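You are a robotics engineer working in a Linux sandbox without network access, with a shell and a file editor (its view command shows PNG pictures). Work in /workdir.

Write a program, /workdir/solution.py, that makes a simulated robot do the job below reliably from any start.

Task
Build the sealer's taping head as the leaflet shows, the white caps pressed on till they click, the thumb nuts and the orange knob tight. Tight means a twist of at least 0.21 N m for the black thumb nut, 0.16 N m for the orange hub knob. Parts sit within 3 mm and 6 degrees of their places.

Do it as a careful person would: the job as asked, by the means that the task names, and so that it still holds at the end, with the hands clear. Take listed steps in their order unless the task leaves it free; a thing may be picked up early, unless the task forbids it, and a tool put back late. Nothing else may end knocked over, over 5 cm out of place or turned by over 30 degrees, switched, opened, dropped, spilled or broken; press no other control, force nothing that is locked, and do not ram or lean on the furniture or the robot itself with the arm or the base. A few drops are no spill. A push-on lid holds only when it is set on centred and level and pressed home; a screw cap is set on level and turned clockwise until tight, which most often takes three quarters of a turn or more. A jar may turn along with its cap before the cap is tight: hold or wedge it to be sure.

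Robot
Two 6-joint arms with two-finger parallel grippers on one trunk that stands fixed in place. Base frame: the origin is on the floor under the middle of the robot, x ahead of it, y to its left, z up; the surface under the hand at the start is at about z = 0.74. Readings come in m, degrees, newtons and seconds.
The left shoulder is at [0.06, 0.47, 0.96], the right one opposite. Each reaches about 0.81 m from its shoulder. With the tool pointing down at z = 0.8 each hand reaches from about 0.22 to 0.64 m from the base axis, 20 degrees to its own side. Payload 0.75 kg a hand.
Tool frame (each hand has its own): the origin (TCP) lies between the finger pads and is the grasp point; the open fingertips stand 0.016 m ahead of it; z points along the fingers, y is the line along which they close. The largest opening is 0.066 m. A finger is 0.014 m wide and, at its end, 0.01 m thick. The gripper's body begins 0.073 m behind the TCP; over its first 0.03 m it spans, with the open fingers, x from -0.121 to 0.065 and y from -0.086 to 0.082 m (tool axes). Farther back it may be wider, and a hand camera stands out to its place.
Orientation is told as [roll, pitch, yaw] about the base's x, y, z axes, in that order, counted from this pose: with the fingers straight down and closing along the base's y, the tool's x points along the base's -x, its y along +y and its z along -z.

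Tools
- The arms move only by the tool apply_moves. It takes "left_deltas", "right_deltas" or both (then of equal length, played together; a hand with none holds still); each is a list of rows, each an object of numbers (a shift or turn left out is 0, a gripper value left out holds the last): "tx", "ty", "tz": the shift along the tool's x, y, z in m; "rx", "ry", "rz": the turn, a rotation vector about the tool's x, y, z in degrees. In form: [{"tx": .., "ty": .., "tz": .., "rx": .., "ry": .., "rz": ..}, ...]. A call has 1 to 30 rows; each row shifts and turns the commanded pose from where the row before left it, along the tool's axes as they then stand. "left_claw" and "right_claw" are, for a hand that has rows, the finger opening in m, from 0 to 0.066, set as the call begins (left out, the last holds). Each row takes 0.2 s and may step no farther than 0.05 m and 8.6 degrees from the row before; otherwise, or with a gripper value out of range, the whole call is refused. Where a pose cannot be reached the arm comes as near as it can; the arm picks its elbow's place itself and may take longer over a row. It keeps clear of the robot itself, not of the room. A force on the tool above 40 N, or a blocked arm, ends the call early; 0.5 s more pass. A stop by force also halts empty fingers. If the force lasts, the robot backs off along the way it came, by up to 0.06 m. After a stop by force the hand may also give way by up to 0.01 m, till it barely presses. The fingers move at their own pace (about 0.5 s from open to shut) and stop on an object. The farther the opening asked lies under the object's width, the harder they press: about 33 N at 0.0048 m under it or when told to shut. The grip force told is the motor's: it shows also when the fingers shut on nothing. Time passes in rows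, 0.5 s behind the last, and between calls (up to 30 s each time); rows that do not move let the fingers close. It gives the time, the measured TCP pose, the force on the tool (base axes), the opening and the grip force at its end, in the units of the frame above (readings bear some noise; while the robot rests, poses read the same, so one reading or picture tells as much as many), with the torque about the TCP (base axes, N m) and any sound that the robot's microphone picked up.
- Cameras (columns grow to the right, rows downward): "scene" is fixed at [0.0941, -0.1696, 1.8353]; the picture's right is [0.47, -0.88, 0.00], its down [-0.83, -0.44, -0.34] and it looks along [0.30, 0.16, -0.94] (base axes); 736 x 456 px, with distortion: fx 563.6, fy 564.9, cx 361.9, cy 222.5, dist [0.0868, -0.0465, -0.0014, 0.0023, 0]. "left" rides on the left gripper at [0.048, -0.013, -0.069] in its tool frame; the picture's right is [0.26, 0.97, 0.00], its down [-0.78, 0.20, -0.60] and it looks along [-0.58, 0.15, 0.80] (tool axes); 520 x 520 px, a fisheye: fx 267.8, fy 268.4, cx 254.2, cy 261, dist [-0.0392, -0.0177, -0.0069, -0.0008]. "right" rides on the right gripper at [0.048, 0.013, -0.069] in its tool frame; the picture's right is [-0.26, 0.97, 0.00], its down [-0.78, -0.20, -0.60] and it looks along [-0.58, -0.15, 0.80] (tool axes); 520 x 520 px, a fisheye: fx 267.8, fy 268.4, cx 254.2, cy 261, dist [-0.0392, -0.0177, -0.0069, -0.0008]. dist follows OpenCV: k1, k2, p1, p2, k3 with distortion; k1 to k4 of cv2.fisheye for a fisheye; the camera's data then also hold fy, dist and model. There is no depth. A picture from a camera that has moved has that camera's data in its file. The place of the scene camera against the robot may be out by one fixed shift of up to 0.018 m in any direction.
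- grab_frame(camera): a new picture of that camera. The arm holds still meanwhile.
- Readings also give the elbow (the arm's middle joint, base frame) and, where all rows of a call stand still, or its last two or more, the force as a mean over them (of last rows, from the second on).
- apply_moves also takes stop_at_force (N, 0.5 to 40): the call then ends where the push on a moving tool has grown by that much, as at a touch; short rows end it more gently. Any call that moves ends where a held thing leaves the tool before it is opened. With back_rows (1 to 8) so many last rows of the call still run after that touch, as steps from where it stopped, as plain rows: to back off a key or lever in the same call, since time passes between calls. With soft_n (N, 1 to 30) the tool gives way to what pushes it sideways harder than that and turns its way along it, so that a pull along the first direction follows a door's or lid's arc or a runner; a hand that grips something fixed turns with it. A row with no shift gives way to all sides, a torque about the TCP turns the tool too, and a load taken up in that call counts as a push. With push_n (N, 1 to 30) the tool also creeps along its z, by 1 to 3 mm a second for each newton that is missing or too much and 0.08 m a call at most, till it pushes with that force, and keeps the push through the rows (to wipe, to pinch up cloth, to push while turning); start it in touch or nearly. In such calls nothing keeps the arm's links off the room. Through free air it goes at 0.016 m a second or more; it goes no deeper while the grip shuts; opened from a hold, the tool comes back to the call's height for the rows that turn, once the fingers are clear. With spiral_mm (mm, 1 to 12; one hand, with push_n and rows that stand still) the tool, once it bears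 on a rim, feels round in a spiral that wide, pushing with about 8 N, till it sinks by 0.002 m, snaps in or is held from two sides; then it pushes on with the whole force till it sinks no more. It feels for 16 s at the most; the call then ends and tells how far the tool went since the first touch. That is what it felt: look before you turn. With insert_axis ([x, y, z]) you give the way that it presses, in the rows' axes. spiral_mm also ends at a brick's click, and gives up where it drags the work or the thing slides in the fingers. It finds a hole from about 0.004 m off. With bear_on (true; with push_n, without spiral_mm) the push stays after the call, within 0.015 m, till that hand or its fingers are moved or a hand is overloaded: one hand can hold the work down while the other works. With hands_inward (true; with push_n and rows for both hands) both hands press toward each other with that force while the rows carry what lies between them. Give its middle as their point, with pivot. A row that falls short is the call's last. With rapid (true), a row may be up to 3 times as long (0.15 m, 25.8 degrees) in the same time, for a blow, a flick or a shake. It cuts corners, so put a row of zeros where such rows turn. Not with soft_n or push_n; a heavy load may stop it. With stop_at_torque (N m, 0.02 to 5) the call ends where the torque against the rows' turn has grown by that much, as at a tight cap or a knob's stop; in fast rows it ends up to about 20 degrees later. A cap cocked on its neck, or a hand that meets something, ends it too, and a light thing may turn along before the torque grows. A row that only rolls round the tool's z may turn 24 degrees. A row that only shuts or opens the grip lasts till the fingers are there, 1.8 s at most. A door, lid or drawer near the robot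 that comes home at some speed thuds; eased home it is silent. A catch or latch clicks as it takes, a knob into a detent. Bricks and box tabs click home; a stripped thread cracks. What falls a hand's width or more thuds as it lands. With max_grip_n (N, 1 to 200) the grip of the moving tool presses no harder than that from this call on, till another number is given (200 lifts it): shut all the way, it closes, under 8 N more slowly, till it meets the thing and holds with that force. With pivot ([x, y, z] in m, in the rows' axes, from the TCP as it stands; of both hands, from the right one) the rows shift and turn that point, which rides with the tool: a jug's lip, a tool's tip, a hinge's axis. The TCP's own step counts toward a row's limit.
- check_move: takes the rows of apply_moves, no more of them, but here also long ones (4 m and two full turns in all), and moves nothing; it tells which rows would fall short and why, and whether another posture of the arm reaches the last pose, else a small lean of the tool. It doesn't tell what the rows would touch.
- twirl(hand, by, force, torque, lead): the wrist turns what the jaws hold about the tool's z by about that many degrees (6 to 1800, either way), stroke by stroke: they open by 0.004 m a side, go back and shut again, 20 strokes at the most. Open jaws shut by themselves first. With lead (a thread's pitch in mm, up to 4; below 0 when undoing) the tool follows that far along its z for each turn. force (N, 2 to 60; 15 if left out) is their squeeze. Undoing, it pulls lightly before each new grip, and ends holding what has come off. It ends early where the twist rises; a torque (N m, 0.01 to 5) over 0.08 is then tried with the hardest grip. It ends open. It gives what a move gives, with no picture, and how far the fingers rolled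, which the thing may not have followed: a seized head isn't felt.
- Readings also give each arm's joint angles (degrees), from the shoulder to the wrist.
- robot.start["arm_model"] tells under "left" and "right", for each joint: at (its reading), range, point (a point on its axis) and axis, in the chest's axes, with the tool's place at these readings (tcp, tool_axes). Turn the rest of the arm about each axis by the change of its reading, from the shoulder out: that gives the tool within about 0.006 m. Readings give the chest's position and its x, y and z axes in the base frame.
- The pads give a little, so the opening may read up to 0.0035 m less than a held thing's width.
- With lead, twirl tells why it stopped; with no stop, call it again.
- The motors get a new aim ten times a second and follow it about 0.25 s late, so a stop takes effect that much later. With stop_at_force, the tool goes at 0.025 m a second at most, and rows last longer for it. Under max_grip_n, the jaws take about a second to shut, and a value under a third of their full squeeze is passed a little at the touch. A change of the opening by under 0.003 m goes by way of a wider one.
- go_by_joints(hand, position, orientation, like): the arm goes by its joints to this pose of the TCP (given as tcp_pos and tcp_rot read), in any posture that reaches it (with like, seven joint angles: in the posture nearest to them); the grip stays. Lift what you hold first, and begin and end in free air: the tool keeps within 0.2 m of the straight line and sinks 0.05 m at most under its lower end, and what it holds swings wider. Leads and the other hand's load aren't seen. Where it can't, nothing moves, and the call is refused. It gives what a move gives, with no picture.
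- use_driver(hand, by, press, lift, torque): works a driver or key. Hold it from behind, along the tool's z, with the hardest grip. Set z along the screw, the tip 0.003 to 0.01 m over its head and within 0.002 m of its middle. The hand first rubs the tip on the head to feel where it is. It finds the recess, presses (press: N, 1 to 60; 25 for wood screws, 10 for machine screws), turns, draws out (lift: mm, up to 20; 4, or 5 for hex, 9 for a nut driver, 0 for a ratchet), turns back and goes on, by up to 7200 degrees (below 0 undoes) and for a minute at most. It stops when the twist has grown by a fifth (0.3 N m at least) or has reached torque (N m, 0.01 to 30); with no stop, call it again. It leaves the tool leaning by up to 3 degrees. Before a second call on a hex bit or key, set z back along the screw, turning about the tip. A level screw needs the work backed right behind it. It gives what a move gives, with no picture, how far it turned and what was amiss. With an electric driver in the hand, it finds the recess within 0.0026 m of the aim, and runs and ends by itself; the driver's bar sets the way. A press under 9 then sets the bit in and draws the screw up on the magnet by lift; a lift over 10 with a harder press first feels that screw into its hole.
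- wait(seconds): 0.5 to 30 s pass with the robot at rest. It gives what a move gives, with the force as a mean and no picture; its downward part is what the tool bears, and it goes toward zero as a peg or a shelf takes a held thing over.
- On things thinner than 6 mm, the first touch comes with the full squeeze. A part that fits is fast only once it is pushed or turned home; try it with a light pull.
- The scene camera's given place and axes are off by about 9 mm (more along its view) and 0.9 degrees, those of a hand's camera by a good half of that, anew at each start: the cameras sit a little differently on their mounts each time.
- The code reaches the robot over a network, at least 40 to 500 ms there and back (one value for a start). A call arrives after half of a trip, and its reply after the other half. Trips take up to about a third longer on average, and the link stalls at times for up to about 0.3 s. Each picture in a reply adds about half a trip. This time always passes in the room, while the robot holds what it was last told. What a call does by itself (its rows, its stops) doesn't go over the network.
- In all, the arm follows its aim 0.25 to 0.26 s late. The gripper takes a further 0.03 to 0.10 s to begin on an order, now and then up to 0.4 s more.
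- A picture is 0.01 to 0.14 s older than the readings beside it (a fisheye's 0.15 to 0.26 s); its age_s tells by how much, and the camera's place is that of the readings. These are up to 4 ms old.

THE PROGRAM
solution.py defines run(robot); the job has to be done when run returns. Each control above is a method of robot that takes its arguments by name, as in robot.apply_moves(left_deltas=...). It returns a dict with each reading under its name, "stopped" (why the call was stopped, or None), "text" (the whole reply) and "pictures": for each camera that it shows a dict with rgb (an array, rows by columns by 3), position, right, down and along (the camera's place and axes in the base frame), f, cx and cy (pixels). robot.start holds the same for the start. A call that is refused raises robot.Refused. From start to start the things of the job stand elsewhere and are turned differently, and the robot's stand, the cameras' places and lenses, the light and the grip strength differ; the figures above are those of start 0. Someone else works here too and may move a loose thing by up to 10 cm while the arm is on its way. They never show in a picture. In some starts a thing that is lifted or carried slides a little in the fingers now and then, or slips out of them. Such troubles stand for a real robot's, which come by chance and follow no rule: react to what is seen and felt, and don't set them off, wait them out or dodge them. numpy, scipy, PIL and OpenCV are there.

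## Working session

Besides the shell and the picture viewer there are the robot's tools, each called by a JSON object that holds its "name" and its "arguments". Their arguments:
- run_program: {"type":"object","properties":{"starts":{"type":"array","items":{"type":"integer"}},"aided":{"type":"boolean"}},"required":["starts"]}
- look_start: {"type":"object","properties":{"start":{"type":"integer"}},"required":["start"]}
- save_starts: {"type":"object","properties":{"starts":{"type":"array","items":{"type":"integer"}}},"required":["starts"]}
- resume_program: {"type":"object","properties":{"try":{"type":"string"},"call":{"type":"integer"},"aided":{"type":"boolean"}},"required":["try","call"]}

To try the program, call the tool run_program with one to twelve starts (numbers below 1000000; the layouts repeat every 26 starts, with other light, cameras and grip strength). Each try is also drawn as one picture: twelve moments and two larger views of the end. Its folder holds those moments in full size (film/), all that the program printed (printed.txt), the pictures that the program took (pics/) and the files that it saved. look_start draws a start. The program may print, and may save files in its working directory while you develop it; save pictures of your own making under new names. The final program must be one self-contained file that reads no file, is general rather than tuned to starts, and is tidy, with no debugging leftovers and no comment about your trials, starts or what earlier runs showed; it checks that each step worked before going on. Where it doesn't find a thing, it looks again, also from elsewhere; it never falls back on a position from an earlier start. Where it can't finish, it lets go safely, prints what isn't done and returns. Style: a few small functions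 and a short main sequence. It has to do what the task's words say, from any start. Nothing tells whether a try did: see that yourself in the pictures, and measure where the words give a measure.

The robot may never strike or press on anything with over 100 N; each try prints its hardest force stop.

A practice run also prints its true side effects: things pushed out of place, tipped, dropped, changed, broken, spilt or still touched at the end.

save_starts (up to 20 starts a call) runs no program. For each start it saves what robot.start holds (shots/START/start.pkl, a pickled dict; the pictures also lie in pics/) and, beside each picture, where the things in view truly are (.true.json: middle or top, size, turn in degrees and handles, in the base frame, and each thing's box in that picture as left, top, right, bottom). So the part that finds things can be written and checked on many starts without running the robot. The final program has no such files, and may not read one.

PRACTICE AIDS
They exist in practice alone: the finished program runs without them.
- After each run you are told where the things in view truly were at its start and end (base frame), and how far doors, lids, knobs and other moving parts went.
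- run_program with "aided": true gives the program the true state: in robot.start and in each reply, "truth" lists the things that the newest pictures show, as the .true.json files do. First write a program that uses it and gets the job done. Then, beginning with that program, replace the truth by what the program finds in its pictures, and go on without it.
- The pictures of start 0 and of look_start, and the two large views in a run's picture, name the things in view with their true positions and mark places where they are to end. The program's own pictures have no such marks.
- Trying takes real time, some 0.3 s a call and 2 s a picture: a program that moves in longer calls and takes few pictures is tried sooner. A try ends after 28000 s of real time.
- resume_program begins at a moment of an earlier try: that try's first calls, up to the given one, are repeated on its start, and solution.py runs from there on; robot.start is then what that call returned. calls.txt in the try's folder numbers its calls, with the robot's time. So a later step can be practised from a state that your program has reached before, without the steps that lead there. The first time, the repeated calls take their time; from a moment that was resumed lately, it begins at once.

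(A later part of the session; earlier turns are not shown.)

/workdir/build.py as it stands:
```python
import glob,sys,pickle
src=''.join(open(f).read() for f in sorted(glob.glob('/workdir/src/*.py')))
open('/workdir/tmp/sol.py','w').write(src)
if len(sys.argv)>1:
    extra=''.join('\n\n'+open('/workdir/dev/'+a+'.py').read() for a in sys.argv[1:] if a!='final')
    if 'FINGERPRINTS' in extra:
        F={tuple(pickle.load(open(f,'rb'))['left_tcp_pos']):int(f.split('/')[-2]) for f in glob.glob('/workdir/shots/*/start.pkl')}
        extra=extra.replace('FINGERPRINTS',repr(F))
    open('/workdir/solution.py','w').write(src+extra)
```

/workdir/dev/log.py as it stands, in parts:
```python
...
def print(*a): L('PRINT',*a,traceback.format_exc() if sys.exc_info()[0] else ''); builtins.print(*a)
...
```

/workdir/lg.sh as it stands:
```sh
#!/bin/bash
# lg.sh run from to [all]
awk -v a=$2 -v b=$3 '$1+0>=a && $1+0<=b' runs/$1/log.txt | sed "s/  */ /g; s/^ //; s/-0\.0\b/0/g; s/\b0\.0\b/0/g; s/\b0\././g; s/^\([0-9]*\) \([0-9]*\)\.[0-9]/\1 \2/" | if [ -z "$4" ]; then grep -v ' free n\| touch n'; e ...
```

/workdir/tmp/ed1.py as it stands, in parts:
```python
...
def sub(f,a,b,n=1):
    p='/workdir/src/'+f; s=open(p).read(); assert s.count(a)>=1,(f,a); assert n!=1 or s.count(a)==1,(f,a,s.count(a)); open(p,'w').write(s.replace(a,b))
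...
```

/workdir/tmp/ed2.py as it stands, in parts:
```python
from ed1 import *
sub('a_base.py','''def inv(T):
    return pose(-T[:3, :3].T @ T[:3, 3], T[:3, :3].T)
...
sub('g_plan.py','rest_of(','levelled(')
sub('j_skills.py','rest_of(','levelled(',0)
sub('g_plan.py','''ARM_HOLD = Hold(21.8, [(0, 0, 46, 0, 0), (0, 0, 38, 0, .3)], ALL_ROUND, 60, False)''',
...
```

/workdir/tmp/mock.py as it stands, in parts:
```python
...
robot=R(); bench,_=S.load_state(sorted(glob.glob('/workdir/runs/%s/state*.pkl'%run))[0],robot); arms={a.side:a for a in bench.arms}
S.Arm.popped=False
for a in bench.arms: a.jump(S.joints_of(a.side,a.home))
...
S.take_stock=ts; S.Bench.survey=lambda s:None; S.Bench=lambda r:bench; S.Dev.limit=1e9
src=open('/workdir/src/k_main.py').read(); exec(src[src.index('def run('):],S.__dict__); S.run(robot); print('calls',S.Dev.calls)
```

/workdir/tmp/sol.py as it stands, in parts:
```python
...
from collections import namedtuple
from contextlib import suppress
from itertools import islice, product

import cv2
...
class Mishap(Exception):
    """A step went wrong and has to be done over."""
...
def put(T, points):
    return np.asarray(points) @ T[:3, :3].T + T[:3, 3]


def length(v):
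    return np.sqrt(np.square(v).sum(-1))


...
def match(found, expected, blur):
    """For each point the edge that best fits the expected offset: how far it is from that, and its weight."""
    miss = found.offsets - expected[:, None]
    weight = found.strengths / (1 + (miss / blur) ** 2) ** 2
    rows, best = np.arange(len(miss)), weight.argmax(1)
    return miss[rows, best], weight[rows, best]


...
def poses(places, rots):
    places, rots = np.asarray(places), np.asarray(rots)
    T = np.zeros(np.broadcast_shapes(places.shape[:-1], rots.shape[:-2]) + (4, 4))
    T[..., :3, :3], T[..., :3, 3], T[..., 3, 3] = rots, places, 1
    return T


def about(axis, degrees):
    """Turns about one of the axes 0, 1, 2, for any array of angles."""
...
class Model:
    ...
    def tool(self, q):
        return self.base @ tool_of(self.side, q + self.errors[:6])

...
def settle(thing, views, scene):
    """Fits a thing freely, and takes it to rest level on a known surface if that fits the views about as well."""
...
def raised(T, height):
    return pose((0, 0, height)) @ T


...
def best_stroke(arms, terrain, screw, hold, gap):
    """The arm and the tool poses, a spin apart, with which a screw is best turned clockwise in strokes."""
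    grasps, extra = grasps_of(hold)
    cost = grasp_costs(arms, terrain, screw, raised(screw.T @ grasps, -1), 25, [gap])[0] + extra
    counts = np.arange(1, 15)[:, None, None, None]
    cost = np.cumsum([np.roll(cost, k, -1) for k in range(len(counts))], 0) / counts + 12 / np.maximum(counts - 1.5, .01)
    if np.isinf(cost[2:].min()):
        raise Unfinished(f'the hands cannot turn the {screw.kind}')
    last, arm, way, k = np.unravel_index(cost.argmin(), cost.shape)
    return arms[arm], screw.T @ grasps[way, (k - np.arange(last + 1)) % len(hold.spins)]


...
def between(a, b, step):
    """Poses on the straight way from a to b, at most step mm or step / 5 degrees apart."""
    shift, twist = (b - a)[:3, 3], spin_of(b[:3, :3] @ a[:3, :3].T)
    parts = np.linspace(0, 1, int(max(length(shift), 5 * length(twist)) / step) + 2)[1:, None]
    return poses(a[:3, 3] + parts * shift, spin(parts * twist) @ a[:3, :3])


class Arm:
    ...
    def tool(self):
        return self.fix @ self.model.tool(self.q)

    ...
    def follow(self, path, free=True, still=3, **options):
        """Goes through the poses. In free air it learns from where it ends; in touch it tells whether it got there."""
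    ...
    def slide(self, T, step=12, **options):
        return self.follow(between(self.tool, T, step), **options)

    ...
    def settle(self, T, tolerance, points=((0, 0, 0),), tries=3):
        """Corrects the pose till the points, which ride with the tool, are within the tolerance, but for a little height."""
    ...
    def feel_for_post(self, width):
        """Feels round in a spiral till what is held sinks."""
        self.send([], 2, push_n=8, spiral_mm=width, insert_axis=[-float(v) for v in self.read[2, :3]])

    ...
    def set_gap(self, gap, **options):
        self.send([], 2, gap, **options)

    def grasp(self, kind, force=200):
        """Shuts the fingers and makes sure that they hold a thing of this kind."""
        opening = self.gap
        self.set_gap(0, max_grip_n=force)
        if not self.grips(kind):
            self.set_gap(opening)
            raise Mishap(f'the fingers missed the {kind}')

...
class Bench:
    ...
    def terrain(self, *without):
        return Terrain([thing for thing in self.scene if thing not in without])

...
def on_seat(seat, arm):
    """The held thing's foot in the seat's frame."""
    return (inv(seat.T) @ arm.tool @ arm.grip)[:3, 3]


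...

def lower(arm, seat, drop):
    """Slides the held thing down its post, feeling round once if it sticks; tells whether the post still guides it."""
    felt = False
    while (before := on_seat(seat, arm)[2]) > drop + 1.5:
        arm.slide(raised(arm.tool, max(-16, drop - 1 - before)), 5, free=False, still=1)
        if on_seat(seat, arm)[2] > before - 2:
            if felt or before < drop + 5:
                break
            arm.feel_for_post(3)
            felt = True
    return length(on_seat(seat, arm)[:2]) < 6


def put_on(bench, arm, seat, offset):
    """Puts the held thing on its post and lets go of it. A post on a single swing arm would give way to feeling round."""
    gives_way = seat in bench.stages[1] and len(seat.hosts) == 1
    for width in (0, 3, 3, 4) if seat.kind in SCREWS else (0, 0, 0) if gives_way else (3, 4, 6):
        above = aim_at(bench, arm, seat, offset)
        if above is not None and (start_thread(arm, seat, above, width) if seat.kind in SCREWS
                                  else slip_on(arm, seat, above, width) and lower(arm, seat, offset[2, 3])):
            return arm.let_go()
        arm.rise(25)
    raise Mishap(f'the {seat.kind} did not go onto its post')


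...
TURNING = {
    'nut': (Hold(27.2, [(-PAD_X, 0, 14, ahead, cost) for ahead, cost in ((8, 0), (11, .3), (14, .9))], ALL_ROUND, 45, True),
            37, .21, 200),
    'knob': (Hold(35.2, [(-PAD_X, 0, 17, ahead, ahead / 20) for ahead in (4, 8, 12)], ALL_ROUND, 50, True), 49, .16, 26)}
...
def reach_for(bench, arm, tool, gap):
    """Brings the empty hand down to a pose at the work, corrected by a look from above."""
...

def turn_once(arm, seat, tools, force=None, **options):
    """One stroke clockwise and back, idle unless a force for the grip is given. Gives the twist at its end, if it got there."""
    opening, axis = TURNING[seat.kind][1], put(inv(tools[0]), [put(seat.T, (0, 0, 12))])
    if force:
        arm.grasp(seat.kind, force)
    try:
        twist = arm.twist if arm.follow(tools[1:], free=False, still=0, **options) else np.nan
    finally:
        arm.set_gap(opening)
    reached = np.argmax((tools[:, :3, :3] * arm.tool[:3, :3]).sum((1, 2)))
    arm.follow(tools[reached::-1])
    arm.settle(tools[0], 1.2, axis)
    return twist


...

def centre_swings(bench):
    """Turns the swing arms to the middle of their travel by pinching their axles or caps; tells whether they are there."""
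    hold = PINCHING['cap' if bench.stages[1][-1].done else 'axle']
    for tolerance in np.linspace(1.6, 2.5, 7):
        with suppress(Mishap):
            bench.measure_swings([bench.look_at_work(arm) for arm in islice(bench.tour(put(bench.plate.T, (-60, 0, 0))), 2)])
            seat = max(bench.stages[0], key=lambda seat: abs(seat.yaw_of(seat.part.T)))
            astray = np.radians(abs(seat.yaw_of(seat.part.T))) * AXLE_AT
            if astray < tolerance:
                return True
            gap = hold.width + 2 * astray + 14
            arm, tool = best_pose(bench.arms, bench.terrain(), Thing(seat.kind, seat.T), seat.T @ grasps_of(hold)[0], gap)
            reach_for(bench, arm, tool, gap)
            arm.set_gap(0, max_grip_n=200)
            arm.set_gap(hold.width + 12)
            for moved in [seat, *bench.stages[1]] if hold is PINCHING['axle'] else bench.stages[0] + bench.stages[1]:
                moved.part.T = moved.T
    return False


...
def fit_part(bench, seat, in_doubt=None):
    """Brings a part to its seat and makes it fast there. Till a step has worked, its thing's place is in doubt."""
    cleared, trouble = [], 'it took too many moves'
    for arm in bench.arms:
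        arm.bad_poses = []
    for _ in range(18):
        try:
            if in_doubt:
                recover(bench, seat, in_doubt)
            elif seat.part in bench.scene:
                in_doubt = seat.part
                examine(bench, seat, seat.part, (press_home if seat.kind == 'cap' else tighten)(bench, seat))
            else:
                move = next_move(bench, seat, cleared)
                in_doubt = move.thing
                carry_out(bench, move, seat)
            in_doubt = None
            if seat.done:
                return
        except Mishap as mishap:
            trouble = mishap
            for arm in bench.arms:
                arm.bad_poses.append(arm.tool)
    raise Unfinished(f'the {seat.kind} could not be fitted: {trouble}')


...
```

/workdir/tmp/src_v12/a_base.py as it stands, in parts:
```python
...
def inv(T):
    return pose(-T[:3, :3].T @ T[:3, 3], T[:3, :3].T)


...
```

```bash
cd /workdir; grep -E "MOVE tube|DONE tube" runs/0{19,2[0-5]}_*/log.txt | awk '{print $1,$2,$4,$5,$6,$7,$8,$9,$10,$11,$12,$13,$14,$15,$16,$17,$18,$22,$23,$24}' | sed 's/runs.//; s/.log.txt://' | cut -c1-130 | awk '/MOVE/{m=$0;c=$2} /DONE/{print m, "calls", $2-c}'; sed -n 76,104p src/g_plan.py
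```

```text
019_start78 595 MOVE tube(345 -101 770 t0L s0.52) left cost 0.5 open 34 tilt 20>20 tcp [1.3 [467.3 183.9 756.0] calls 30
019_start78 625 MOVE tube(363 -150 770 t0L s0.53) right cost 0.0 open 34 tilt -0>0 tcp [0.5 [467.1 -84.1 756.0] calls 35
019_start78 660 MOVE tube(494 -258 780 t0L s0.49) right cost 0.6 open 34 tilt 20>20 tcp [1.6 [390.2 62.0 756.0] calls 34
019_start88 639 MOVE tube(348 -0 770 t0L s0.48) left cost 0.1 open 34 tilt 5>5 tcp [0.5 [518.5 135.5 756.0] calls 28
019_start88 667 MOVE tube(518 -367 780 t0L s0.45) right cost 0.0 open 34 tilt 5>5 tcp [1.0 [518.3 -132.5 756.0] calls 27
019_start88 694 MOVE tube(367 -509 770 t0L s0.48) right cost 0.4 open 34 tilt 15>15 tcp [0.5 [441.4 13.6 756.0] calls 27
019_start93 616 MOVE tube(596 -153 770 t0L s0.52) right cost 0.4 open 34 tilt 15>15 tcp [1.7 [518.2 -66.3 756.0] calls 42
019_start93 658 MOVE tube(405 -343 770 t0L s0.45) right cost 0.0 open 34 tilt -0>0 tcp [1.7 [517.9 -334.3 756.0] calls 25
019_start93 683 MOVE tube(661 -437 780 t0L s0.44) right cost 0.2 open 34 tilt 10>10 tcp [2.0 [441.0 -188.2 756.0] calls 29
019_start95 548 MOVE tube(386 -210 781 t0L s0.47) right cost 1.7 open 34 tilt 35>35 tcp [-1.6 [467.1 84.5 756.0] calls 31
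019_start95 579 MOVE tube(385 -383 779 t0L s0.40) right cost 0.0 open 34 tilt 0>0 tcp [-1.4 [467.1 -183.5 756.0] calls 35
019_start95 614 MOVE tube(754 -431 770 t0L s0.41) right cost 2.1 open 34 tilt 35>35 tcp [1.6 [390.1 -37.5 756.0] calls 37
024_start29 578 MOVE tube(562 -310 770 t0L s0.51) right cost 1.6 open 34 tilt 35>35 tcp [-0.0 [516.9 35.5 756.0] calls 30
024_start29 608 MOVE tube(422 -399 780 t0L s0.44) right cost 0.0 open 34 tilt 0>0 tcp [1.9 [517.6 -232.5 756.0] calls 24
024_start29 632 MOVE tube(405 -444 779 t0L s0.45) right cost 0.0 open 34 tilt -0>0 tcp [-1.4 [440.3 -86.7 756.0] calls 25
024_start32 505 MOVE tube(346 0 770 t0L s0.44) left cost 0.0 open 34 tilt -0>0 tcp [-0.0 [517.2 135.0 756.0] calls 32
024_start32 537 MOVE tube(489 -423 780 t0L s0.50) right cost 0.0 open 34 tilt -5>-5 tcp [-0.0 [517.6 -133.0 756.0] calls 28
024_start32 565 MOVE tube(787 -275 770 t0L s0.39) right cost 6.3 open 34 tilt 55>55 tcp [-7.6 [440.4 12.9 756.0] calls 25
024_start41 593 MOVE tube(595 -152 770 t0L s0.47) right cost 0.4 open 34 tilt 15>15 tcp [1.7 [516.8 -65.3 756.0] calls 35
024_start41 628 MOVE tube(404 -342 770 t0L s0.40) right cost 0.0 open 34 tilt -0>0 tcp [1.9 [517.1 -333.3 756.0] calls 25
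024_start41 653 MOVE tube(661 -435 780 t0L s0.43) right cost 0.2 open 34 tilt 10>10 tcp [2.0 [439.9 -187.4 756.0] calls 24
024_start51 477 MOVE tube(458 -265 781 t0L s0.52) right cost 1.6 open 34 tilt 35>35 tcp [-1.6 [518.2 34.3 756.0] calls 24
024_start51 501 MOVE tube(544 -396 779 t0L s0.48) right cost 0.0 open 34 tilt -0>0 tcp [-1.7 [517.7 -233.7 756.0] calls 26
024_start51 527 MOVE tube(403 -592 769 t0L s0.46) right cost 0.0 open 34 tilt 0>0 tcp [1.9 [441.0 -87.6 756.0] calls 31
025_start126 521 MOVE tube(295 84 770 t0L s1.00) left cost 0.0 open 34 tilt -0>0 tcp [2.0 [469.1 184.2 756.0] calls 32
025_start126 553 MOVE tube(319 -459 770 t0L s0.41) right cost 0.0 open 34 tilt -5>-5 tcp [1.7 [469.2 -83.8 756.0] calls 31
025_start126 584 MOVE tube(764 -425 770 t0L s0.38) right cost 2.5 open 34 tilt -40>-40 tcp [-7.7 [392.1 62.2 756.0] calls 39
025_start128 435 MOVE tube(334 -226 770 t0L s0.43) right cost 1.8 open 34 tilt 35>35 tcp [-2.0 [468.6 83.9 756.0] calls 28
025_start128 463 MOVE tube(466 -293 780 t0L s0.44) right cost 0.0 open 34 tilt -0>0 tcp [2.0 [468.3 -184.1 756.0] calls 27
025_start128 490 MOVE tube(629 -392 780 t0L s0.47) right cost 0.0 open 34 tilt 5>5 tcp [1.9 [391.5 -38.0 756.0] calls 30
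025_start129 482 MOVE tube(458 -265 781 t0L s0.50) right cost 1.7 open 34 tilt 35>35 tcp [1.6 [518.4 33.8 756.0] calls 28
025_start129 510 MOVE tube(544 -397 780 t0L s0.43) right cost 0.0 open 34 tilt 0>0 tcp [-0.0 [517.7 -234.2 756.0] calls 32
025_start129 542 MOVE tube(403 -591 770 t0L s0.41) right cost 0.0 open 34 tilt 0>0 tcp [-0.0 [441.1 -88.0 756.0] calls 25
# How a kind is held: its width, the places (x, y, z) with how far ahead of the TCP each lies and a cost, the turns
# of the hand about the thing's axis, its greatest slant to that axis, and whether it may be put down at any yaw.
Hold = namedtuple('Hold', 'width places spins slant round')
ALL_ROUND, PAD_X, SIDE_ROOM = range(0, 360, 15), 2, np.array((3.5, 6, 9))


def cylinder_hold(width, top):
    return Hold(width, [(0, 0, top - down, ahead, cost) for down, ahead, cost in (
        (18, 0, 0), (10, 0, .15), (2, 0, .5), (14, 6, .3), (14, 10, .5), (14, 13, .8), (5, 11, 1.2))], ALL_ROUND, 80, True)


def head_hold(width, middle):
    return Hold(width, [(0, 0, middle + up, ahead, cost) for up, ahead, cost in (
        (0, 6, 0), (0, 9, .15), (0, 12, .5), (2, 12, .8), (-2, 12, .8), (2, 14, 1.3), (-2, 14, 1.3))], ALL_ROUND, 180, True)


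ARM_HOLD = Hold(21.8, [(0, 0, 46, 0, 0), (0, 0, 38, 0, .3), (0, 0, 44, 9, .8)], ALL_ROUND, 90, False)
HOLDS = {
    'black arm': ARM_HOLD, 'blue arm': ARM_HOLD,
    'link': Hold(17.8, [(x, 0, z, ahead, abs(x) / 60 + cost) for x in range(-50, 51, 10) for z, ahead, cost in (
        (4.4, 5, .25), (4.4, 9, .45), (4.4, 12, .6), (6, 12, 1), (7, 14, 2))], (0, 180), 50, False),
    'cover': Hold(21.8, [(10, 0, 24, 0, 0), (10, 0, 24, 4, .3)], ALL_ROUND, 50, False),
    'roll': Hold(24, [(0, side * 46, z, 0, cost) for side in (1, -1) for z, cost in ((38, 0), (43, .3), (47, .8))],
                 ALL_ROUND, 50, True),
    'hub': Hold(21.8, [(0, 0, 56, 8, 0), (0, 0, 56, 11, .3)], ALL_ROUND, 60, True),
    'red roller': cylinder_hold(48, 50), 'black roller': cylinder_hold(48, 50), 'brass roller': cylinder_hold(27.6, 53),
    'white roller': cylinder_hold(23.8, 54), 'tube': cylinder_hold(15.8, 60),
    'knob': head_hold(35.2, 13), 'nut': head_hold(27.2, 11), 'cap': head_hold(17.8, 6.5)}
```

```bash
cd /workdir; cat > tmp/lw.py <<'E'
import re,glob,numpy as np,collections
D=collections.defaultdict(list)
for f in sorted(glob.glob('runs/019*/log.txt')+glob.glob('runs/02[45]*/log.txt')+glob.glob('runs/030*/log.txt')):
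    kind=None
    for l in open(f):
        w=l.split()
        if len(w)<3: continue
        if w[2]=='MOVE': kind=re.match(r'[a-z ]+',' '.join(w[3:])).group(0)
        if w[2]=='->' and w[3]=='True': a=np.array(re.findall(r'\[(.*?)\]',l)[0].split(),float); n=int(w[0]); felt=0
        if 'spiral_mm' in l: felt=1
        if w[2]=='lowered':
            b=np.array(re.findall(r'\[(.*?)\]',l)[0].split(),float)
            D[kind].append('%s%.1f>%.1f%s'%('!' if felt else '',np.hypot(*a[:2]),np.hypot(*b[:2]),'(%s z%.0f)'%(f.split('start')[1].split('/')[0],b[2]) if np.hypot(*b[:2])>4 or felt else ''))
for k,v in D.items(): print(k,' '.join(v))
E
python3 tmp/lw.py; W=175 ./lg.sh 030_start129 640 681 all | grep -v "cam v" | head -60
```

```text
black arm 1.9>2.5 1.1>1.0 1.5>1.4 0.7>1.8 0.8>0.6 0.6>1.3 0.8>0.6 1.2>1.6 0.5>1.0 0.4>0.1 0.4>2.0 0.3>1.4
blue arm 1.0>0.9 !0.6>1.9(88 z-0) 0.7>0.8 1.4>1.1 0.6>0.6 0.9>0.0 0.4>1.4 0.4>0.4 0.4>0.3 1.6>0.5 0.7>0.2 0.8>0.7
link 0.6>0.2 2.6>2.4 1.4>0.9 !0.5>2.7(95 z6) 1.9>2.7 0.3>0.4 0.9>3.4 1.9>0.4 1.2>1.3 1.6>1.3 1.5>1.9 2.0>2.2 0.8>0.9 !0.9>3.2(128 z0) 2.7>3.7
red roller 0.7>2.3 1.6>7.0(88 z-0) 3.4>3.6 2.3>3.8 1.1>0.6 1.4>1.4 0.2>4.7(32 z0) 1.0>2.0 1.1>1.8 0.9>0.7 2.0>1.1 2.2>2.7
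black roller 2.2>1.6 1.2>3.9 1.3>3.1 0.4>1.9 0.7>0.4 0.9>1.2 2.8>2.5 1.2>2.3 3.0>4.4(126 z-1) 0.9>2.7 1.7>1.3
cap 1.6>2.1 1.4>1.4 0.6>0.8 2.4>2.1 0.2>0.8 0.7>1.3 0.1>0.8 1.0>1.4 1.3>1.3 2.6>2.5 0.2>0.6 0.4>0.7 1.1>1.4 0.2>0.4 1.0>1.0 0.9>1.2 1.3>1.3 0.7>1.0 1.1>1.1 0.2>0.2 1.8>2.1 2.1>2.1
white roller 1.6>1.5 0.4>1.0 0.1>0.6 0.9>0.6 0.9>1.0 0.7>0.1 0.5>0.9 0.2>0.3 0.8>1.6 0.7>1.3 0.4>0.7 1.1>1.0 0.8>0.8 0.6>0.4 0.6>1.9 0.8>1.3 0.2>0.5 0.4>0.9 0.4>0.8 0.5>0.7 1.4>0.5 0.9>0.9
brass roller 1.2>2.3 0.0>3.5 0.7>0.6 0.2>1.5 0.4>0.9 0.9>2.5 0.7>0.7 0.4>1.1 1.1>2.2 0.5>1.7 0.6>0.1
tube 0.3>0.8 1.6>0.7 1.5>0.9 1.3>2.2 1.6>1.3 0.4>1.0 0.5>0.7 0.5>0.2 0.7>0.9 0.5>2.3 1.3>0.6 1.2>1.2 1.1>2.2 0.3>0.4 0.9>1.9 0.3>2.2 0.1>1.5 0.4>0.9 2.1>0.9 0.7>0.5 0.6>0.4 0.7>0.7 0.1>0.6 0.6>0.5 0.7>0.8 1.4>1.2 1.5>1.3 1.6>1.9 1.0>0.7 0.6>0.6 0.6>0.3 1.4>0.6 0.3>0.2 !0.6>10.6(129 z1) !4.7>28.4(129 z16) 2.1>3.7 !1.6>9.6(129 z1) 0.4>7.8(129 z2) 1.0>6.5(129 z1) 0.4>0.7 0.9>1.3
cover 1.7>1.5 1.7>1.3 1.5>2.0 1.7>1.1 0.6>1.4 1.4>0.5 0.2>0.9 3.1>2.1 0.9>1.2 1.7>1.6 !0.2>8.7(129 z-4)
hub 0.2>1.8 1.1>1.3 0.5>0.8 0.1>1.6 1.9>4.0(32 z2) 0.4>0.9 0.5>1.4 !1.5>4.6(126 z1) 0.2>0.8 0.5>3.5
roll 1.5>2.2 1.8>1.7 0.9>2.3 0.4>1.7 0.7>1.2 3.0>2.2 2.0>1.7 0.7>0.6 1.3>2.2 1.5>1.4
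641 1655 l free n41 to [480.4 -100.0 853.7] miss [-.7 .2 -5.4][.6 .8 .1] F[3.0 -2.4 .3] T[.18 .18 .10]
642 1655 fit cover v642 moved [.1 -.2 .8][-.8 -4.8 1.5] sup .29/259 at [480.4 -99.7 863.1] 
643 1659 l free n5 to [480.4 -100.0 839.7] miss [-.7 -.3 -1.0][.3 .3 -.1] F[-13.0 17.1 -4.0] T[-.21 -.22 -.01]
644 1659 fit cover v644 moved [.1 -.1 .1][0 -.1 0] sup .35/260 at [479.6 -99.9 855.2] 
645 1661 l touch n2 to [480.4 -100.0 831.7] miss [1.4 .9 -1.6][.1 .4 .2] F[3.7 -4.8 1.0] T[.26 .18 .07]
645 1661 SLIP_ON 3 [1.4 .9 14.1]
646 1663 l free n1 to [480.4 -100.0 830.0] miss [2.4 1.1 0][-.1 -.1 .1] F[8.4 -11.0 -6.1] T[-.06 -.22 -.04]
647 1665 l free n1 to [480.4 -100.0 830.0] miss [.8 2.2 0][.4 .1 .2] F[5.5 -5.9 -4.8] T[-.29 -.20 -.01]
648 1667 l free n1 to [480.4 -100.0 831.7] miss [-1.3 -1.6 1.4][-.1 -.1 -.1] F[-5.0 6.6 -7.4] T[-.21 -.16 -.01]
649 1668 l free n1 to [480.4 -100.0 833.1] miss [-.7 -1.3 1.6][.1 0 -.2] F[-6.7 7.8 -6.9] T[-.21 -.19 -.03]
650 1670 l free n1 to [480.4 -100.0 834.2] miss [-1.5 1.6 -4.0][.2 0 -.1] F[4.7 -7.1 -6.8] T[-.31 -.19 -.06]
650 1670 lined .8 [-1.5 1.6 -1.5]
651 1673 l touch n3 to [478.8 -98.4 821.7] miss [2.6 -.5 8.3][-.6 -.5 .2] F[-2.4 2.8 3.2] T[.17 -.21 .19]
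652 1675 l free n1 to [481.4 -98.9 836.0] miss [-1.3 .4 -5.8][.1 .3 0] F[7.1 -10.3 -7.1] T[.24 .11 .01]
653 1677 l free n1 to [479.9 -99.6 831.7] miss [.1 -2.0 3.4][-.6 -.2 -.3] F[-13.1 17.9 -3.4] T[-.19 -.24 -.07]
654 1678 l free n1 to [479.9 -99.6 831.7] miss [-.5 -.7 .6][0 0 .4] F[-11.1 18.5 -1.8] T[-.27 -.16 -.04]
655 1680 l free n1 to [479.9 -99.6 832.3] miss [0 -.4 -.7][.1 0 .3] F[-.5 .7 -1.6] T[-.15 -.19 -.02]
655 1680 lined .8 [0 -.4 -.2]
656 1683 l touch n4 to [479.9 -100.0 821.7] miss [.3 .1 3.9][-.2 -.1 -.2] F[-7.2 8.2 .4] T[.12 .03 .03]
657 1684 l free n1 to [480.3 -99.9 831.6] miss [-.1 .2 -5.0][0 .1 -.1] F[10.9 -14.6 -8.3] T[.14 .17 .03]
658 1686 l free n1 to [480.4 -100.8 831.7] miss [-.5 .8 -1.9][.1 .1 .1] F[-1.9 2.9 -10.0] T[-.19 -.23 -.06]
659 1688 l free n1 to [480.4 -100.8 829.8] miss [.8 -2.8 4.2][-.2 -.3 -.2] F[-10.1 15.1 -1.0] T[.16 .22 .05]
660 1690 l free n1 to [480.4 -100.8 834.0] miss [-1.1 .7 -5.7][.1 0 0] F[13.9 -19.6 -8.3] T[-.18 -.05 .01]
660 1690 lined .8 [-1.1 .7 -3.4]
661 1692 l touch n3 to [479.3 -100.1 821.7] miss [.9 .3 4.6][-.1 0 -.1] F[-2.8 2.2 0] T[.22 .13 .06]
662 1694 l free n1 to [480.3 -99.8 832.3] miss [-.4 .1 -5.0][0 .4 -.1] F[.8 -3.0 -9.5] T[-.20 -.19 .00]
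663 1696 l free n1 to [481.0 -99.2 831.7] miss [-1.1 -.1 -3.3][.1 .3 -.3] F[1.1 -4.1 -9.9] T[-.25 -.24 -.01]
664 1698 l free n1 to [481.0 -99.2 831.7] miss [-1.0 .1 -1.4][.4 .1 -.1] F[4.4 -6.3 -9.5] T[-.30 -.10 -.02]
665 1700 l free n1 to [481.0 -99.2 831.7] miss [.3 .1 .1][.2 .1 .1] F[10.3 -15.0 -8.0] T[.15 .11 .06]
665 1700 lined .8 [.3 .1 .1]
666 1703 l touch n4 to [481.3 -99.1 821.7] miss [.3 -.7 3.8][-.3 -.1 0] F[-1.8 -.9 .5] T[.22 .29 .02]
667 1704 l free n1 to [481.7 -99.8 831.5] miss [-1.1 1.0 -3.8][.5 .6 0] F[.2 -2.6 -11.2] T[-.24 -.23 -.01]
668 1706 l free n1 to [479.2 -100.2 831.7] miss [.2 1.3 -6.6][.5 .1 -.2] F[18.9 -24.6 -11.1] T[-.10 -.14 .04]
669 1708 l free n1 to [479.2 -100.2 831.7] miss [-.4 1.7 -5.6][.6 .2 -.2] F[5.9 -6.3 -11.8] T[-.28 -.19 -.02]
670 1710 l free n1 to [479.2 -100.2 831.7] miss [-.4 1.2 -3.7][.6 .2 -.2] F[2.4 -4.8 -10.3] T[.20 .05 .04]
670 1710 lined .8 [-.4 1.2 -3.7]
671 1712 l touch n3 to [478.7 -99.0 821.7] miss [1.6 -.8 2.8][-.2 -.8 0] F[4.4 -6.5 .2] T[.34 .21 .04]
671 1712 -> True [-.1 .2 8.5] F[4.4 -6.5 .2] T[.34 .21 .04]
671 1712 LOWER
672 1714 l touch n2 to [480.3 -99.8 815.0] miss [.1 -1.0 7.9][-.4 -.2 0] F[1.8 -1.9 .8] T[.42 .21 .17]
673 1732 call push_n=8 spiral_mm=3 gap 23.2 grip 19.9 F[5.7 -11.5 6.2] T[.17 -.02 .01] the left tool went since the first touch: [.0044, -.004, -.0051]
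674 1733 lowered [6.2 -6.1 -4.0] for 0 F[.4 .7 -1.0] T[-.15 -.24 .07]
676 1737 MISHAP the hand is held up < follow < slide < rise < put_on < carry_out
676 1737 RECOVER
677 1738 EXAMINE
679 1748 l free n34 to [300.0 560.0 1020.0] miss [-.7 -2.3 3.2][0 -.3 .1] F[7.8 2.2 1.9] T[.11 -.22 .04]
680 1755 r free n22 to [450.3 -126.4 920.0] miss [3.6 -1.2 .2][.2 -.1 -.4] F[-8.2 -8.7 -.8] T[-.13 .26 .02]
681 1755 fit cover v681 moved [-.7 .7 .4][.4 -.4 .2] sup .55/403 at [479.6 -99.4 833.2] 
681 1755 DONE cover
681 1755 MOVE nut(366 -136 748 t0L s0.59) right cost 1.8 open 45 tilt 35>35 tcp [-5.2 0 22.0] final [518.7 33.9 820.0]
```

```bash
cd /workdir; cp -r src tmp/src_v19; cd tmp; cat > e31.py <<'E'
from ed1 import sub,between
sub('a_base.py','from contextlib import suppress\n','from contextlib import suppress\nfrom functools import cache\n')
sub('g_plan.py','"""The arm and the tool poses, a spin apart, with which a screw is best turned clockwise in strokes."""',
 '"""The arm, its first tool pose and the angle of the strokes in which a screw is best turned clockwise."""')
sub('g_plan.py','return arms[arm], screw.T @ grasps[way, (k - np.arange(last + 1)) % len(hold.spins)]','return arms[arm], screw.T @ grasps[way, k], hold.spins[last]')
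between('j_skills.py','def lower(','def put_on(','''def lower(arm, seat, drop):
    """Slides the held thing straight down its post, feeling round once if it sticks; tells whether the post still guides it."""
    start, felt = arm.tool, False
    while (before := on_seat(seat, arm)[2]) > drop + 1.5:
        arm.slide(raised(start, (arm.tool - start)[2, 3] + max(-16, drop - 1 - before)), 5, free=False, still=1)
        if on_seat(seat, arm)[2] > before - 2:
            if felt or before < drop + 5:
                break
            arm.feel_for_post(3)
            start, felt = arm.tool, True
    return length(on_seat(seat, arm)[:2]) < 6


''')
between('j_skills.py','def turn_once(','def centre_swings(','''def turn_once(arm, seat, start, angle, force=None, **options):
    """One stroke clockwise and back, idle unless a force for the grip is given. Gives the twist at its end, if it got there."""
    opening, axis = TURNING[seat.kind][1], put(inv(start), [put(seat.T, (0, 0, 12))])
    tools = seat.T @ poses((0, 0, 0), about(2, np.linspace(0, -angle, round(angle / 15) + 1))) @ inv(seat.T) @ start
    if force:
        arm.grasp(seat.kind, force)
    try:
        twist = arm.twist if arm.follow(tools[1:], free=False, still=0, **options) else np.nan
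    finally:
        arm.set_gap(opening)
    reached = np.argmax((tools[:, :3, :3] * arm.tool[:3, :3]).sum((1, 2)))
    arm.follow(tools[reached::-1])
    arm.settle(start, 1.2, axis)
    return twist


def tighten(bench, seat):
    """Turns a screw in long strokes till it resists, then in short ones till it has borne the twist asked for several times.

    The twist has eased a little by the time it is read, so that many strokes that come near it count as well. It also
    swells and sinks as the pads pass a nut's ribs, every 30 degrees, so that after a low one the strokes end elsewhere."""
    hold, opening, needed, force = TURNING[seat.kind]
    arm, start, long = best_stroke(bench.arms, bench.terrain(seat.part), seat.part, hold, opening)
    short, cut, resists, proof, most = min(long, 60 - long % 30), 0, False, 0, 0
    reach_for(bench, arm, start, opening)
    idle = cache(lambda angle: np.nan_to_num(turn_once(arm, seat, start, angle)))
    for _ in range(24 + 16 * 360 // (long - 10)):
        if resists:
            twist = -idle(short - cut) + turn_once(arm, seat, start, short - cut, force)
            proof, most = proof + (1 if twist > needed + .03 else .25 * (twist > .13)), max(most, twist)
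        else:
            twist = -idle(short) + turn_once(arm, seat, start, long - cut, 26, stop_at_torque=.3)
        resists = not twist < (.1 if resists else .15)
        if twist < .13:
            cut, proof = (cut + 10) % 30, max(proof - .1, 0)
        if proof >= 3:
            print(f'The {seat.kind} is screwed down: it bore {most:.2f} N m.')
            seat.done = True
            return arm
    raise Mishap(f'the {seat.kind} does not get tight')


''')
sub('k_main.py','''            trouble = mishap
''','''            trouble = mishap
            print(f'Trouble with the {seat.kind}: {trouble}.')
''')
E
python3 e31.py; cd ..; sed -i 's/lambda r,s,arm,seat,tools,force=None,\*\*k:L(.  stroke n%d.%len(tools)/lambda r,s,arm,seat,start,angle,force=None,**k:L("  stroke n%d"%angle/' dev/log.py; grep -n "stroke n" dev/log.py; sed -i 's/^S.Arm.popped=False/S.Arm.popped=False; S.Arm.usual_gain=np.ones(3)/' tmp/mock.py; python3 build.py log; time python3 tmp/mock.py 015_start5 2>&1 | tail -12; grep -E "stroke|DONE (nut|knob)" /tmp/mock/log.txt | head -40; awk 'length>130' tmp/sol.py
```

```text
72:wrap(None,'turn_once',after=lambda r,s,arm,seat,start,angle,force=None,**k:L("  stroke n%d"%angle,force,'->',r))
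The nut is screwed down: it bore 0.50 N m.
The nut is screwed down: it bore 0.50 N m.
The nut is screwed down: it bore 0.50 N m.
The knob is screwed down: it bore 0.50 N m.
The taping head is built.
calls 834
 497 1049.6   stroke n45 None -> 0
 501 1065.6   stroke n195 26 -> 0
 505 1080.8   stroke n185 26 -> 0
 509 1096.0   stroke n175 26 -> 0.5
 512 1101.8   stroke n25 None -> 0
 516 1109.0   stroke n25 200 -> 0.5
 520 1116.2   stroke n25 200 -> 0.5
 524 1123.4   stroke n25 200 -> 0.5
 527 1130.6 DONE nut
 580 1262.0   stroke n45 None -> 0
 584 1278.0   stroke n195 26 -> 0.5
 588 1286.0   stroke n45 200 -> 0
 592 1301.2   stroke n185 26 -> 0
 596 1316.4   stroke n175 26 -> 0
 600 1332.4   stroke n195 26 -> 0.5
 604 1340.4   stroke n45 200 -> 0.5
 608 1348.4   stroke n45 200 -> 0.5
 612 1356.4   stroke n45 200 -> 0.5
 615 1363.8 DONE nut
 651 1452.2   stroke n45 None -> 0
 657 1472.0   stroke n195 26 -> 0.5
 662 1482.0   stroke n45 200 -> 0
 667 1500.0   stroke n185 26 -> 0
 672 1517.8   stroke n175 26 -> 0
 678 1537.2   stroke n195 26 -> 0.5
 685 1550.6   stroke n45 200 -> 0.5
 689 1559.0   stroke n45 200 -> 0.5
 693 1567.4   stroke n45 200 -> 0.5
 696 1574.4 DONE nut
 794 1801.6   stroke n45 None -> 0
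 798 1813.6   stroke n105 26 -> 0.5
 802 1822.0   stroke n45 26 -> 0
 806 1833.0   stroke n95 26 -> 0
 810 1844.0   stroke n85 26 -> 0
 814 1856.0   stroke n105 26 -> 0.5
 818 1864.4   stroke n45 26 -> 0.5
 822 1872.8   stroke n45 26 -> 0.5
 826 1881.2   stroke n45 26 -> 0.5
 829 1888.6 DONE knob
real	1m7.354s
user	1m22.589s
sys	0m1.610s
```

```bash
cd /workdir
python3 build.py log; python3 -m py_compile solution.py; du -sh runs; df -h . | tail -1
```

```text
1.2G	runs
/dev/vda        252G  3.0G   79G   4% /
```

{"name": "run_program", "arguments": {"starts": [261,316,371,427]}}

```text
start 261: the program ran to its end; ended at 3140 s after 1264 calls; force stops 1, the hardest at 40 N; side effects: none; picture: runs/031_start261/film.png
truly, at the start (base frame, m): black swing arm middle [0.317, 0.085, 0.773], turned 69.0 degrees; red rubber roller middle [0.424, -0.219, 0.775], turned -76.0 degrees; blue swing arm middle [0.552, 0.272, 0.773], turned 31.0 degrees; black rubber roller middle [0.334, -0.459, 0.765], turned 30.0 degrees; link bar middle [0.524, 0.366, 0.76], turned 4.0 degrees; white guide roller middle [0.324, -0.078, 0.767], turned -21.0 degrees; knurled brass roller middle [0.339, -0.258, 0.777], turned 44.0 degrees; white guide roller middle [0.502, -0.414, 0.767], turned -41.0 degrees; spacer tube middle [0.564, -0.303, 0.78], turned -170.0 degrees; spacer tube middle [0.656, -0.105, 0.77], turned 70.0 degrees; spacer tube middle [0.423, -0.294, 0.78], turned 139.0 degrees; yellow cover plate middle [0.54, 0.506, 0.773], turned 16.0 degrees; tape hub middle [0.563, -0.077, 0.773], turned -151.0 degrees; small tape roll middle [0.544, 0.135, 0.764], turned -109.0 degrees; axle cap middle [0.445, -0.361, 0.757], turned 102.0 degrees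; axle cap middle [0.607, -0.177, 0.757], turned -15.0 degrees
truly, at the end (base frame, m): black swing arm middle [0.393, 0.136, 0.789], turned -148.0 degrees; red rubber roller middle [0.344, 0.104, 0.787], turned -148.0 degrees; blue swing arm middle [0.38, -0.028, 0.789], turned 147.0 degrees; black rubber roller middle [0.343, -0.005, 0.786], turned 179.0 degrees; link bar middle [0.414, 0.068, 0.775], turned 74.0 degrees; white guide roller middle [0.462, -0.008, 0.783], turned -148.0 degrees; spacer tube middle [0.467, -0.084, 0.786], turned -113.0 degrees; spacer tube middle [0.391, 0.063, 0.786], turned 133.0 degrees; spacer tube middle [0.468, 0.184, 0.786], turned 71.0 degrees; yellow cover plate middle [0.429, 0.05, 0.833], turned -90.0 degrees; tape hub middle [0.565, 0.021, 0.789], turned -180.0 degrees; small tape roll middle [0.563, 0.022, 0.784], turned 161.0 degrees; axle cap middle [0.342, -0.004, 0.82], turned -171.0 degrees; axle cap middle [0.344, 0.105, 0.821], turned -14.0 degrees; black thumb nut middle [0.468, -0.084, 0.828], turned -141.0 degrees; black thumb nut middle [0.391, 0.062, 0.828], turned 113.0 degrees
The nut is screwed down: it bore 0.36 N m.
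The nut is screwed down: it bore 0.53 N m.
The nut is screwed down: it bore 0.41 N m.
The knob is screwed down: it bore 0.68 N m.
The taping head is built.

start 316: the program ran to its end; ended at 3056 s after 1298 calls; force stops 1, the hardest at 40 N; side effects: none; picture: runs/031_start316/film.png
truly, at the start (base frame, m): black swing arm middle [0.358, 0.31, 0.773], turned -19.0 degrees; red rubber roller middle [0.712, -0.299, 0.765], turned 90.0 degrees; blue swing arm middle [0.326, 0.147, 0.773], turned -86.0 degrees; black rubber roller middle [0.519, -0.202, 0.775], turned 70.0 degrees; link bar middle [0.453, 0.397, 0.76], turned -4.0 degrees; white guide roller middle [0.63, -0.187, 0.777], turned -19.0 degrees; knurled brass roller middle [0.331, 0.058, 0.767], turned -98.0 degrees; white guide roller middle [0.442, -0.183, 0.777], turned -60.0 degrees; spacer tube middle [0.438, -0.255, 0.78], turned -151.0 degrees; spacer tube middle [0.323, -0.124, 0.77], turned -172.0 degrees; spacer tube middle [0.446, -0.453, 0.77], turned 42.0 degrees; yellow cover plate middle [0.432, 0.543, 0.773], turned 162.0 degrees; tape hub middle [0.628, -0.088, 0.773], turned 81.0 degrees; small tape roll middle [0.61, 0.274, 0.764], turned 67.0 degrees; axle cap middle [0.327, -0.421, 0.747], turned -134.0 degrees; axle cap middle [0.424, -0.41, 0.747], turned -40.0 degrees
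truly, at the end (base frame, m): black swing arm middle [0.393, 0.136, 0.789], turned -148.0 degrees; red rubber roller middle [0.343, 0.105, 0.787], turned 137.0 degrees; blue swing arm middle [0.38, -0.028, 0.789], turned 148.0 degrees; black rubber roller middle [0.343, -0.004, 0.786], turned -158.0 degrees; link bar middle [0.413, 0.068, 0.775], turned 74.0 degrees; white guide roller middle [0.463, -0.008, 0.783], turned -4.0 degrees; spacer tube middle [0.468, -0.083, 0.786], turned 74.0 degrees; spacer tube middle [0.468, 0.184, 0.786], turned -112.0 degrees; spacer tube middle [0.39, 0.062, 0.786], turned -3.0 degrees; yellow cover plate middle [0.431, 0.051, 0.833], turned -90.0 degrees; tape hub middle [0.565, 0.021, 0.789], turned 74.0 degrees; small tape roll middle [0.564, 0.021, 0.784], turned -11.0 degrees; axle cap middle [0.342, -0.005, 0.82], turned 14.0 degrees; axle cap middle [0.343, 0.106, 0.821], turned 112.0 degrees; black thumb nut middle [0.468, 0.184, 0.828], turned 34.0 degrees; black thumb nut middle [0.391, 0.062, 0.828], turned 83.0 degrees
Trouble with the black arm: the hand is held up.
Trouble with the cap: the cap is not where it was.
The nut is screwed down: it bore 0.60 N m.
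The nut is screwed down: it bore 0.63 N m.
The nut is screwed down: it bore 0.66 N m.
Trouble with the knob: something is in the way of the fingers.
The knob is screwed down: it bore 0.59 N m.
The taping head is built.

start 371: the program ran to its end; ended at 3495 s after 1617 calls; force stops 0; side effects: none; picture: runs/031_start371/film.png
truly, at the start (base frame, m): black swing arm middle [0.473, 0.305, 0.773], turned 172.0 degrees; red rubber roller middle [0.335, 0.029, 0.765], turned -86.0 degrees; blue swing arm middle [0.625, 0.375, 0.773], turned -43.0 degrees; black rubber roller middle [0.697, -0.339, 0.765], turned -97.0 degrees; link bar middle [0.437, 0.391, 0.76], turned -4.0 degrees; white guide roller middle [0.55, -0.19, 0.777], turned 7.0 degrees; knurled brass roller middle [0.486, -0.474, 0.767], turned 96.0 degrees; white guide roller middle [0.354, -0.058, 0.767], turned 128.0 degrees; spacer tube middle [0.382, -0.425, 0.77], turned 49.0 degrees; spacer tube middle [0.571, -0.402, 0.77], turned 117.0 degrees; spacer tube middle [0.642, 0.027, 0.77], turned -54.0 degrees; yellow cover plate middle [0.43, 0.583, 0.769], turned 40.0 degrees; tape hub middle [0.581, -0.091, 0.773], turned 167.0 degrees; small tape roll middle [0.583, 0.16, 0.764], turned -11.0 degrees; axle cap middle [0.464, -0.293, 0.757], turned 68.0 degrees; axle cap middle [0.333, -0.121, 0.747], turned -12.0 degrees
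truly, at the end (base frame, m): black swing arm middle [0.393, 0.136, 0.789], turned -148.0 degrees; red rubber roller middle [0.343, 0.105, 0.787], turned -102.0 degrees; blue swing arm middle [0.38, -0.028, 0.789], turned 148.0 degrees; black rubber roller middle [0.343, -0.004, 0.786], turned -145.0 degrees; link bar middle [0.414, 0.067, 0.775], turned -107.0 degrees; white guide roller middle [0.462, -0.009, 0.783], turned 22.0 degrees; spacer tube middle [0.469, -0.084, 0.786], turned -40.0 degrees; spacer tube middle [0.468, 0.184, 0.786], turned 17.0 degrees; spacer tube middle [0.39, 0.062, 0.786], turned 6.0 degrees; yellow cover plate middle [0.431, 0.05, 0.833], turned -90.0 degrees; tape hub middle [0.565, 0.02, 0.789], turned 153.0 degrees; small tape roll middle [0.566, 0.021, 0.784], turned 33.0 degrees; axle cap middle [0.342, -0.005, 0.82], turned 66.0 degrees; axle cap middle [0.343, 0.105, 0.821], turned -88.0 degrees; black thumb nut middle [0.468, -0.084, 0.828], turned -65.0 degrees; black thumb nut middle [0.468, 0.184, 0.828], turned 134.0 degrees
Trouble with the red roller: the red roller did not go onto its post.
The nut is screwed down: it bore 0.57 N m.
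The nut is screwed down: it bore 0.47 N m.
The nut is screwed down: it bore 0.26 N m.
Trouble with the roll: the roll slipped out of the fingers.
The knob is screwed down: it bore 0.26 N m.
The taping head is built.

start 427: the program ran to its end; ended at 2894 s after 1239 calls; force stops 1, the hardest at 40 N; side effects: none; picture: runs/031_start427/film.png
truly, at the start (base frame, m): black swing arm middle [0.284, 0.112, 0.773], turned 66.0 degrees; red rubber roller middle [0.403, -0.624, 0.765], turned -88.0 degrees; blue swing arm middle [0.461, 0.127, 0.773], turned -75.0 degrees; black rubber roller middle [0.62, -0.594, 0.765], turned 167.0 degrees; link bar middle [0.544, 0.267, 0.76], turned 21.0 degrees; white guide roller middle [0.751, -0.34, 0.767], turned -124.0 degrees; knurled brass roller middle [0.528, -0.617, 0.767], turned 164.0 degrees; white guide roller middle [0.304, -0.493, 0.777], turned -69.0 degrees; spacer tube middle [0.47, -0.239, 0.77], turned 71.0 degrees; spacer tube middle [0.317, -0.558, 0.77], turned 57.0 degrees; spacer tube middle [0.675, -0.344, 0.77], turned 132.0 degrees; yellow cover plate middle [0.473, 0.338, 0.773], turned -160.0 degrees; tape hub middle [0.562, -0.219, 0.773], turned -74.0 degrees; small tape roll middle [0.543, -0.05, 0.764], turned -35.0 degrees; axle cap middle [0.287, -0.184, 0.747], turned -64.0 degrees; axle cap middle [0.563, -0.379, 0.757], turned -177.0 degrees
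truly, at the end (base frame, m): black swing arm middle [0.342, -0.015, 0.789], turned -148.0 degrees; red rubber roller middle [0.292, -0.046, 0.787], turned -144.0 degrees; blue swing arm middle [0.33, -0.178, 0.789], turned 148.0 degrees; black rubber roller middle [0.293, -0.154, 0.786], turned -17.0 degrees; link bar middle [0.363, -0.082, 0.775], turned -106.0 degrees; spacer tube middle [0.418, 0.034, 0.786], turned -140.0 degrees; spacer tube middle [0.418, -0.235, 0.786], turned -80.0 degrees; spacer tube middle [0.342, -0.088, 0.786], turned -128.0 degrees; yellow cover plate middle [0.381, -0.1, 0.833], turned -90.0 degrees; tape hub middle [0.514, -0.13, 0.789], turned -46.0 degrees; small tape roll middle [0.514, -0.13, 0.784], turned 86.0 degrees; axle cap middle [0.293, -0.045, 0.821], turned 133.0 degrees; axle cap middle [0.292, -0.155, 0.82], turned -103.0 degrees; black thumb nut middle [0.341, -0.088, 0.828], turned -111.0 degrees; black thumb nut middle [0.418, 0.034, 0.828], turned 112.0 degrees; black thumb nut middle [0.418, -0.234, 0.828], turned -124.0 degrees
The nut is screwed down: it bore 0.47 N m.
The nut is screwed down: it bore 0.49 N m.
The nut is screwed down: it bore 0.36 N m.
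Trouble with the roll: the roll is not where it was.
Trouble with the knob: the fingers missed the knob.
The knob is screwed down: it bore 0.47 N m.
The taping head is built.
```

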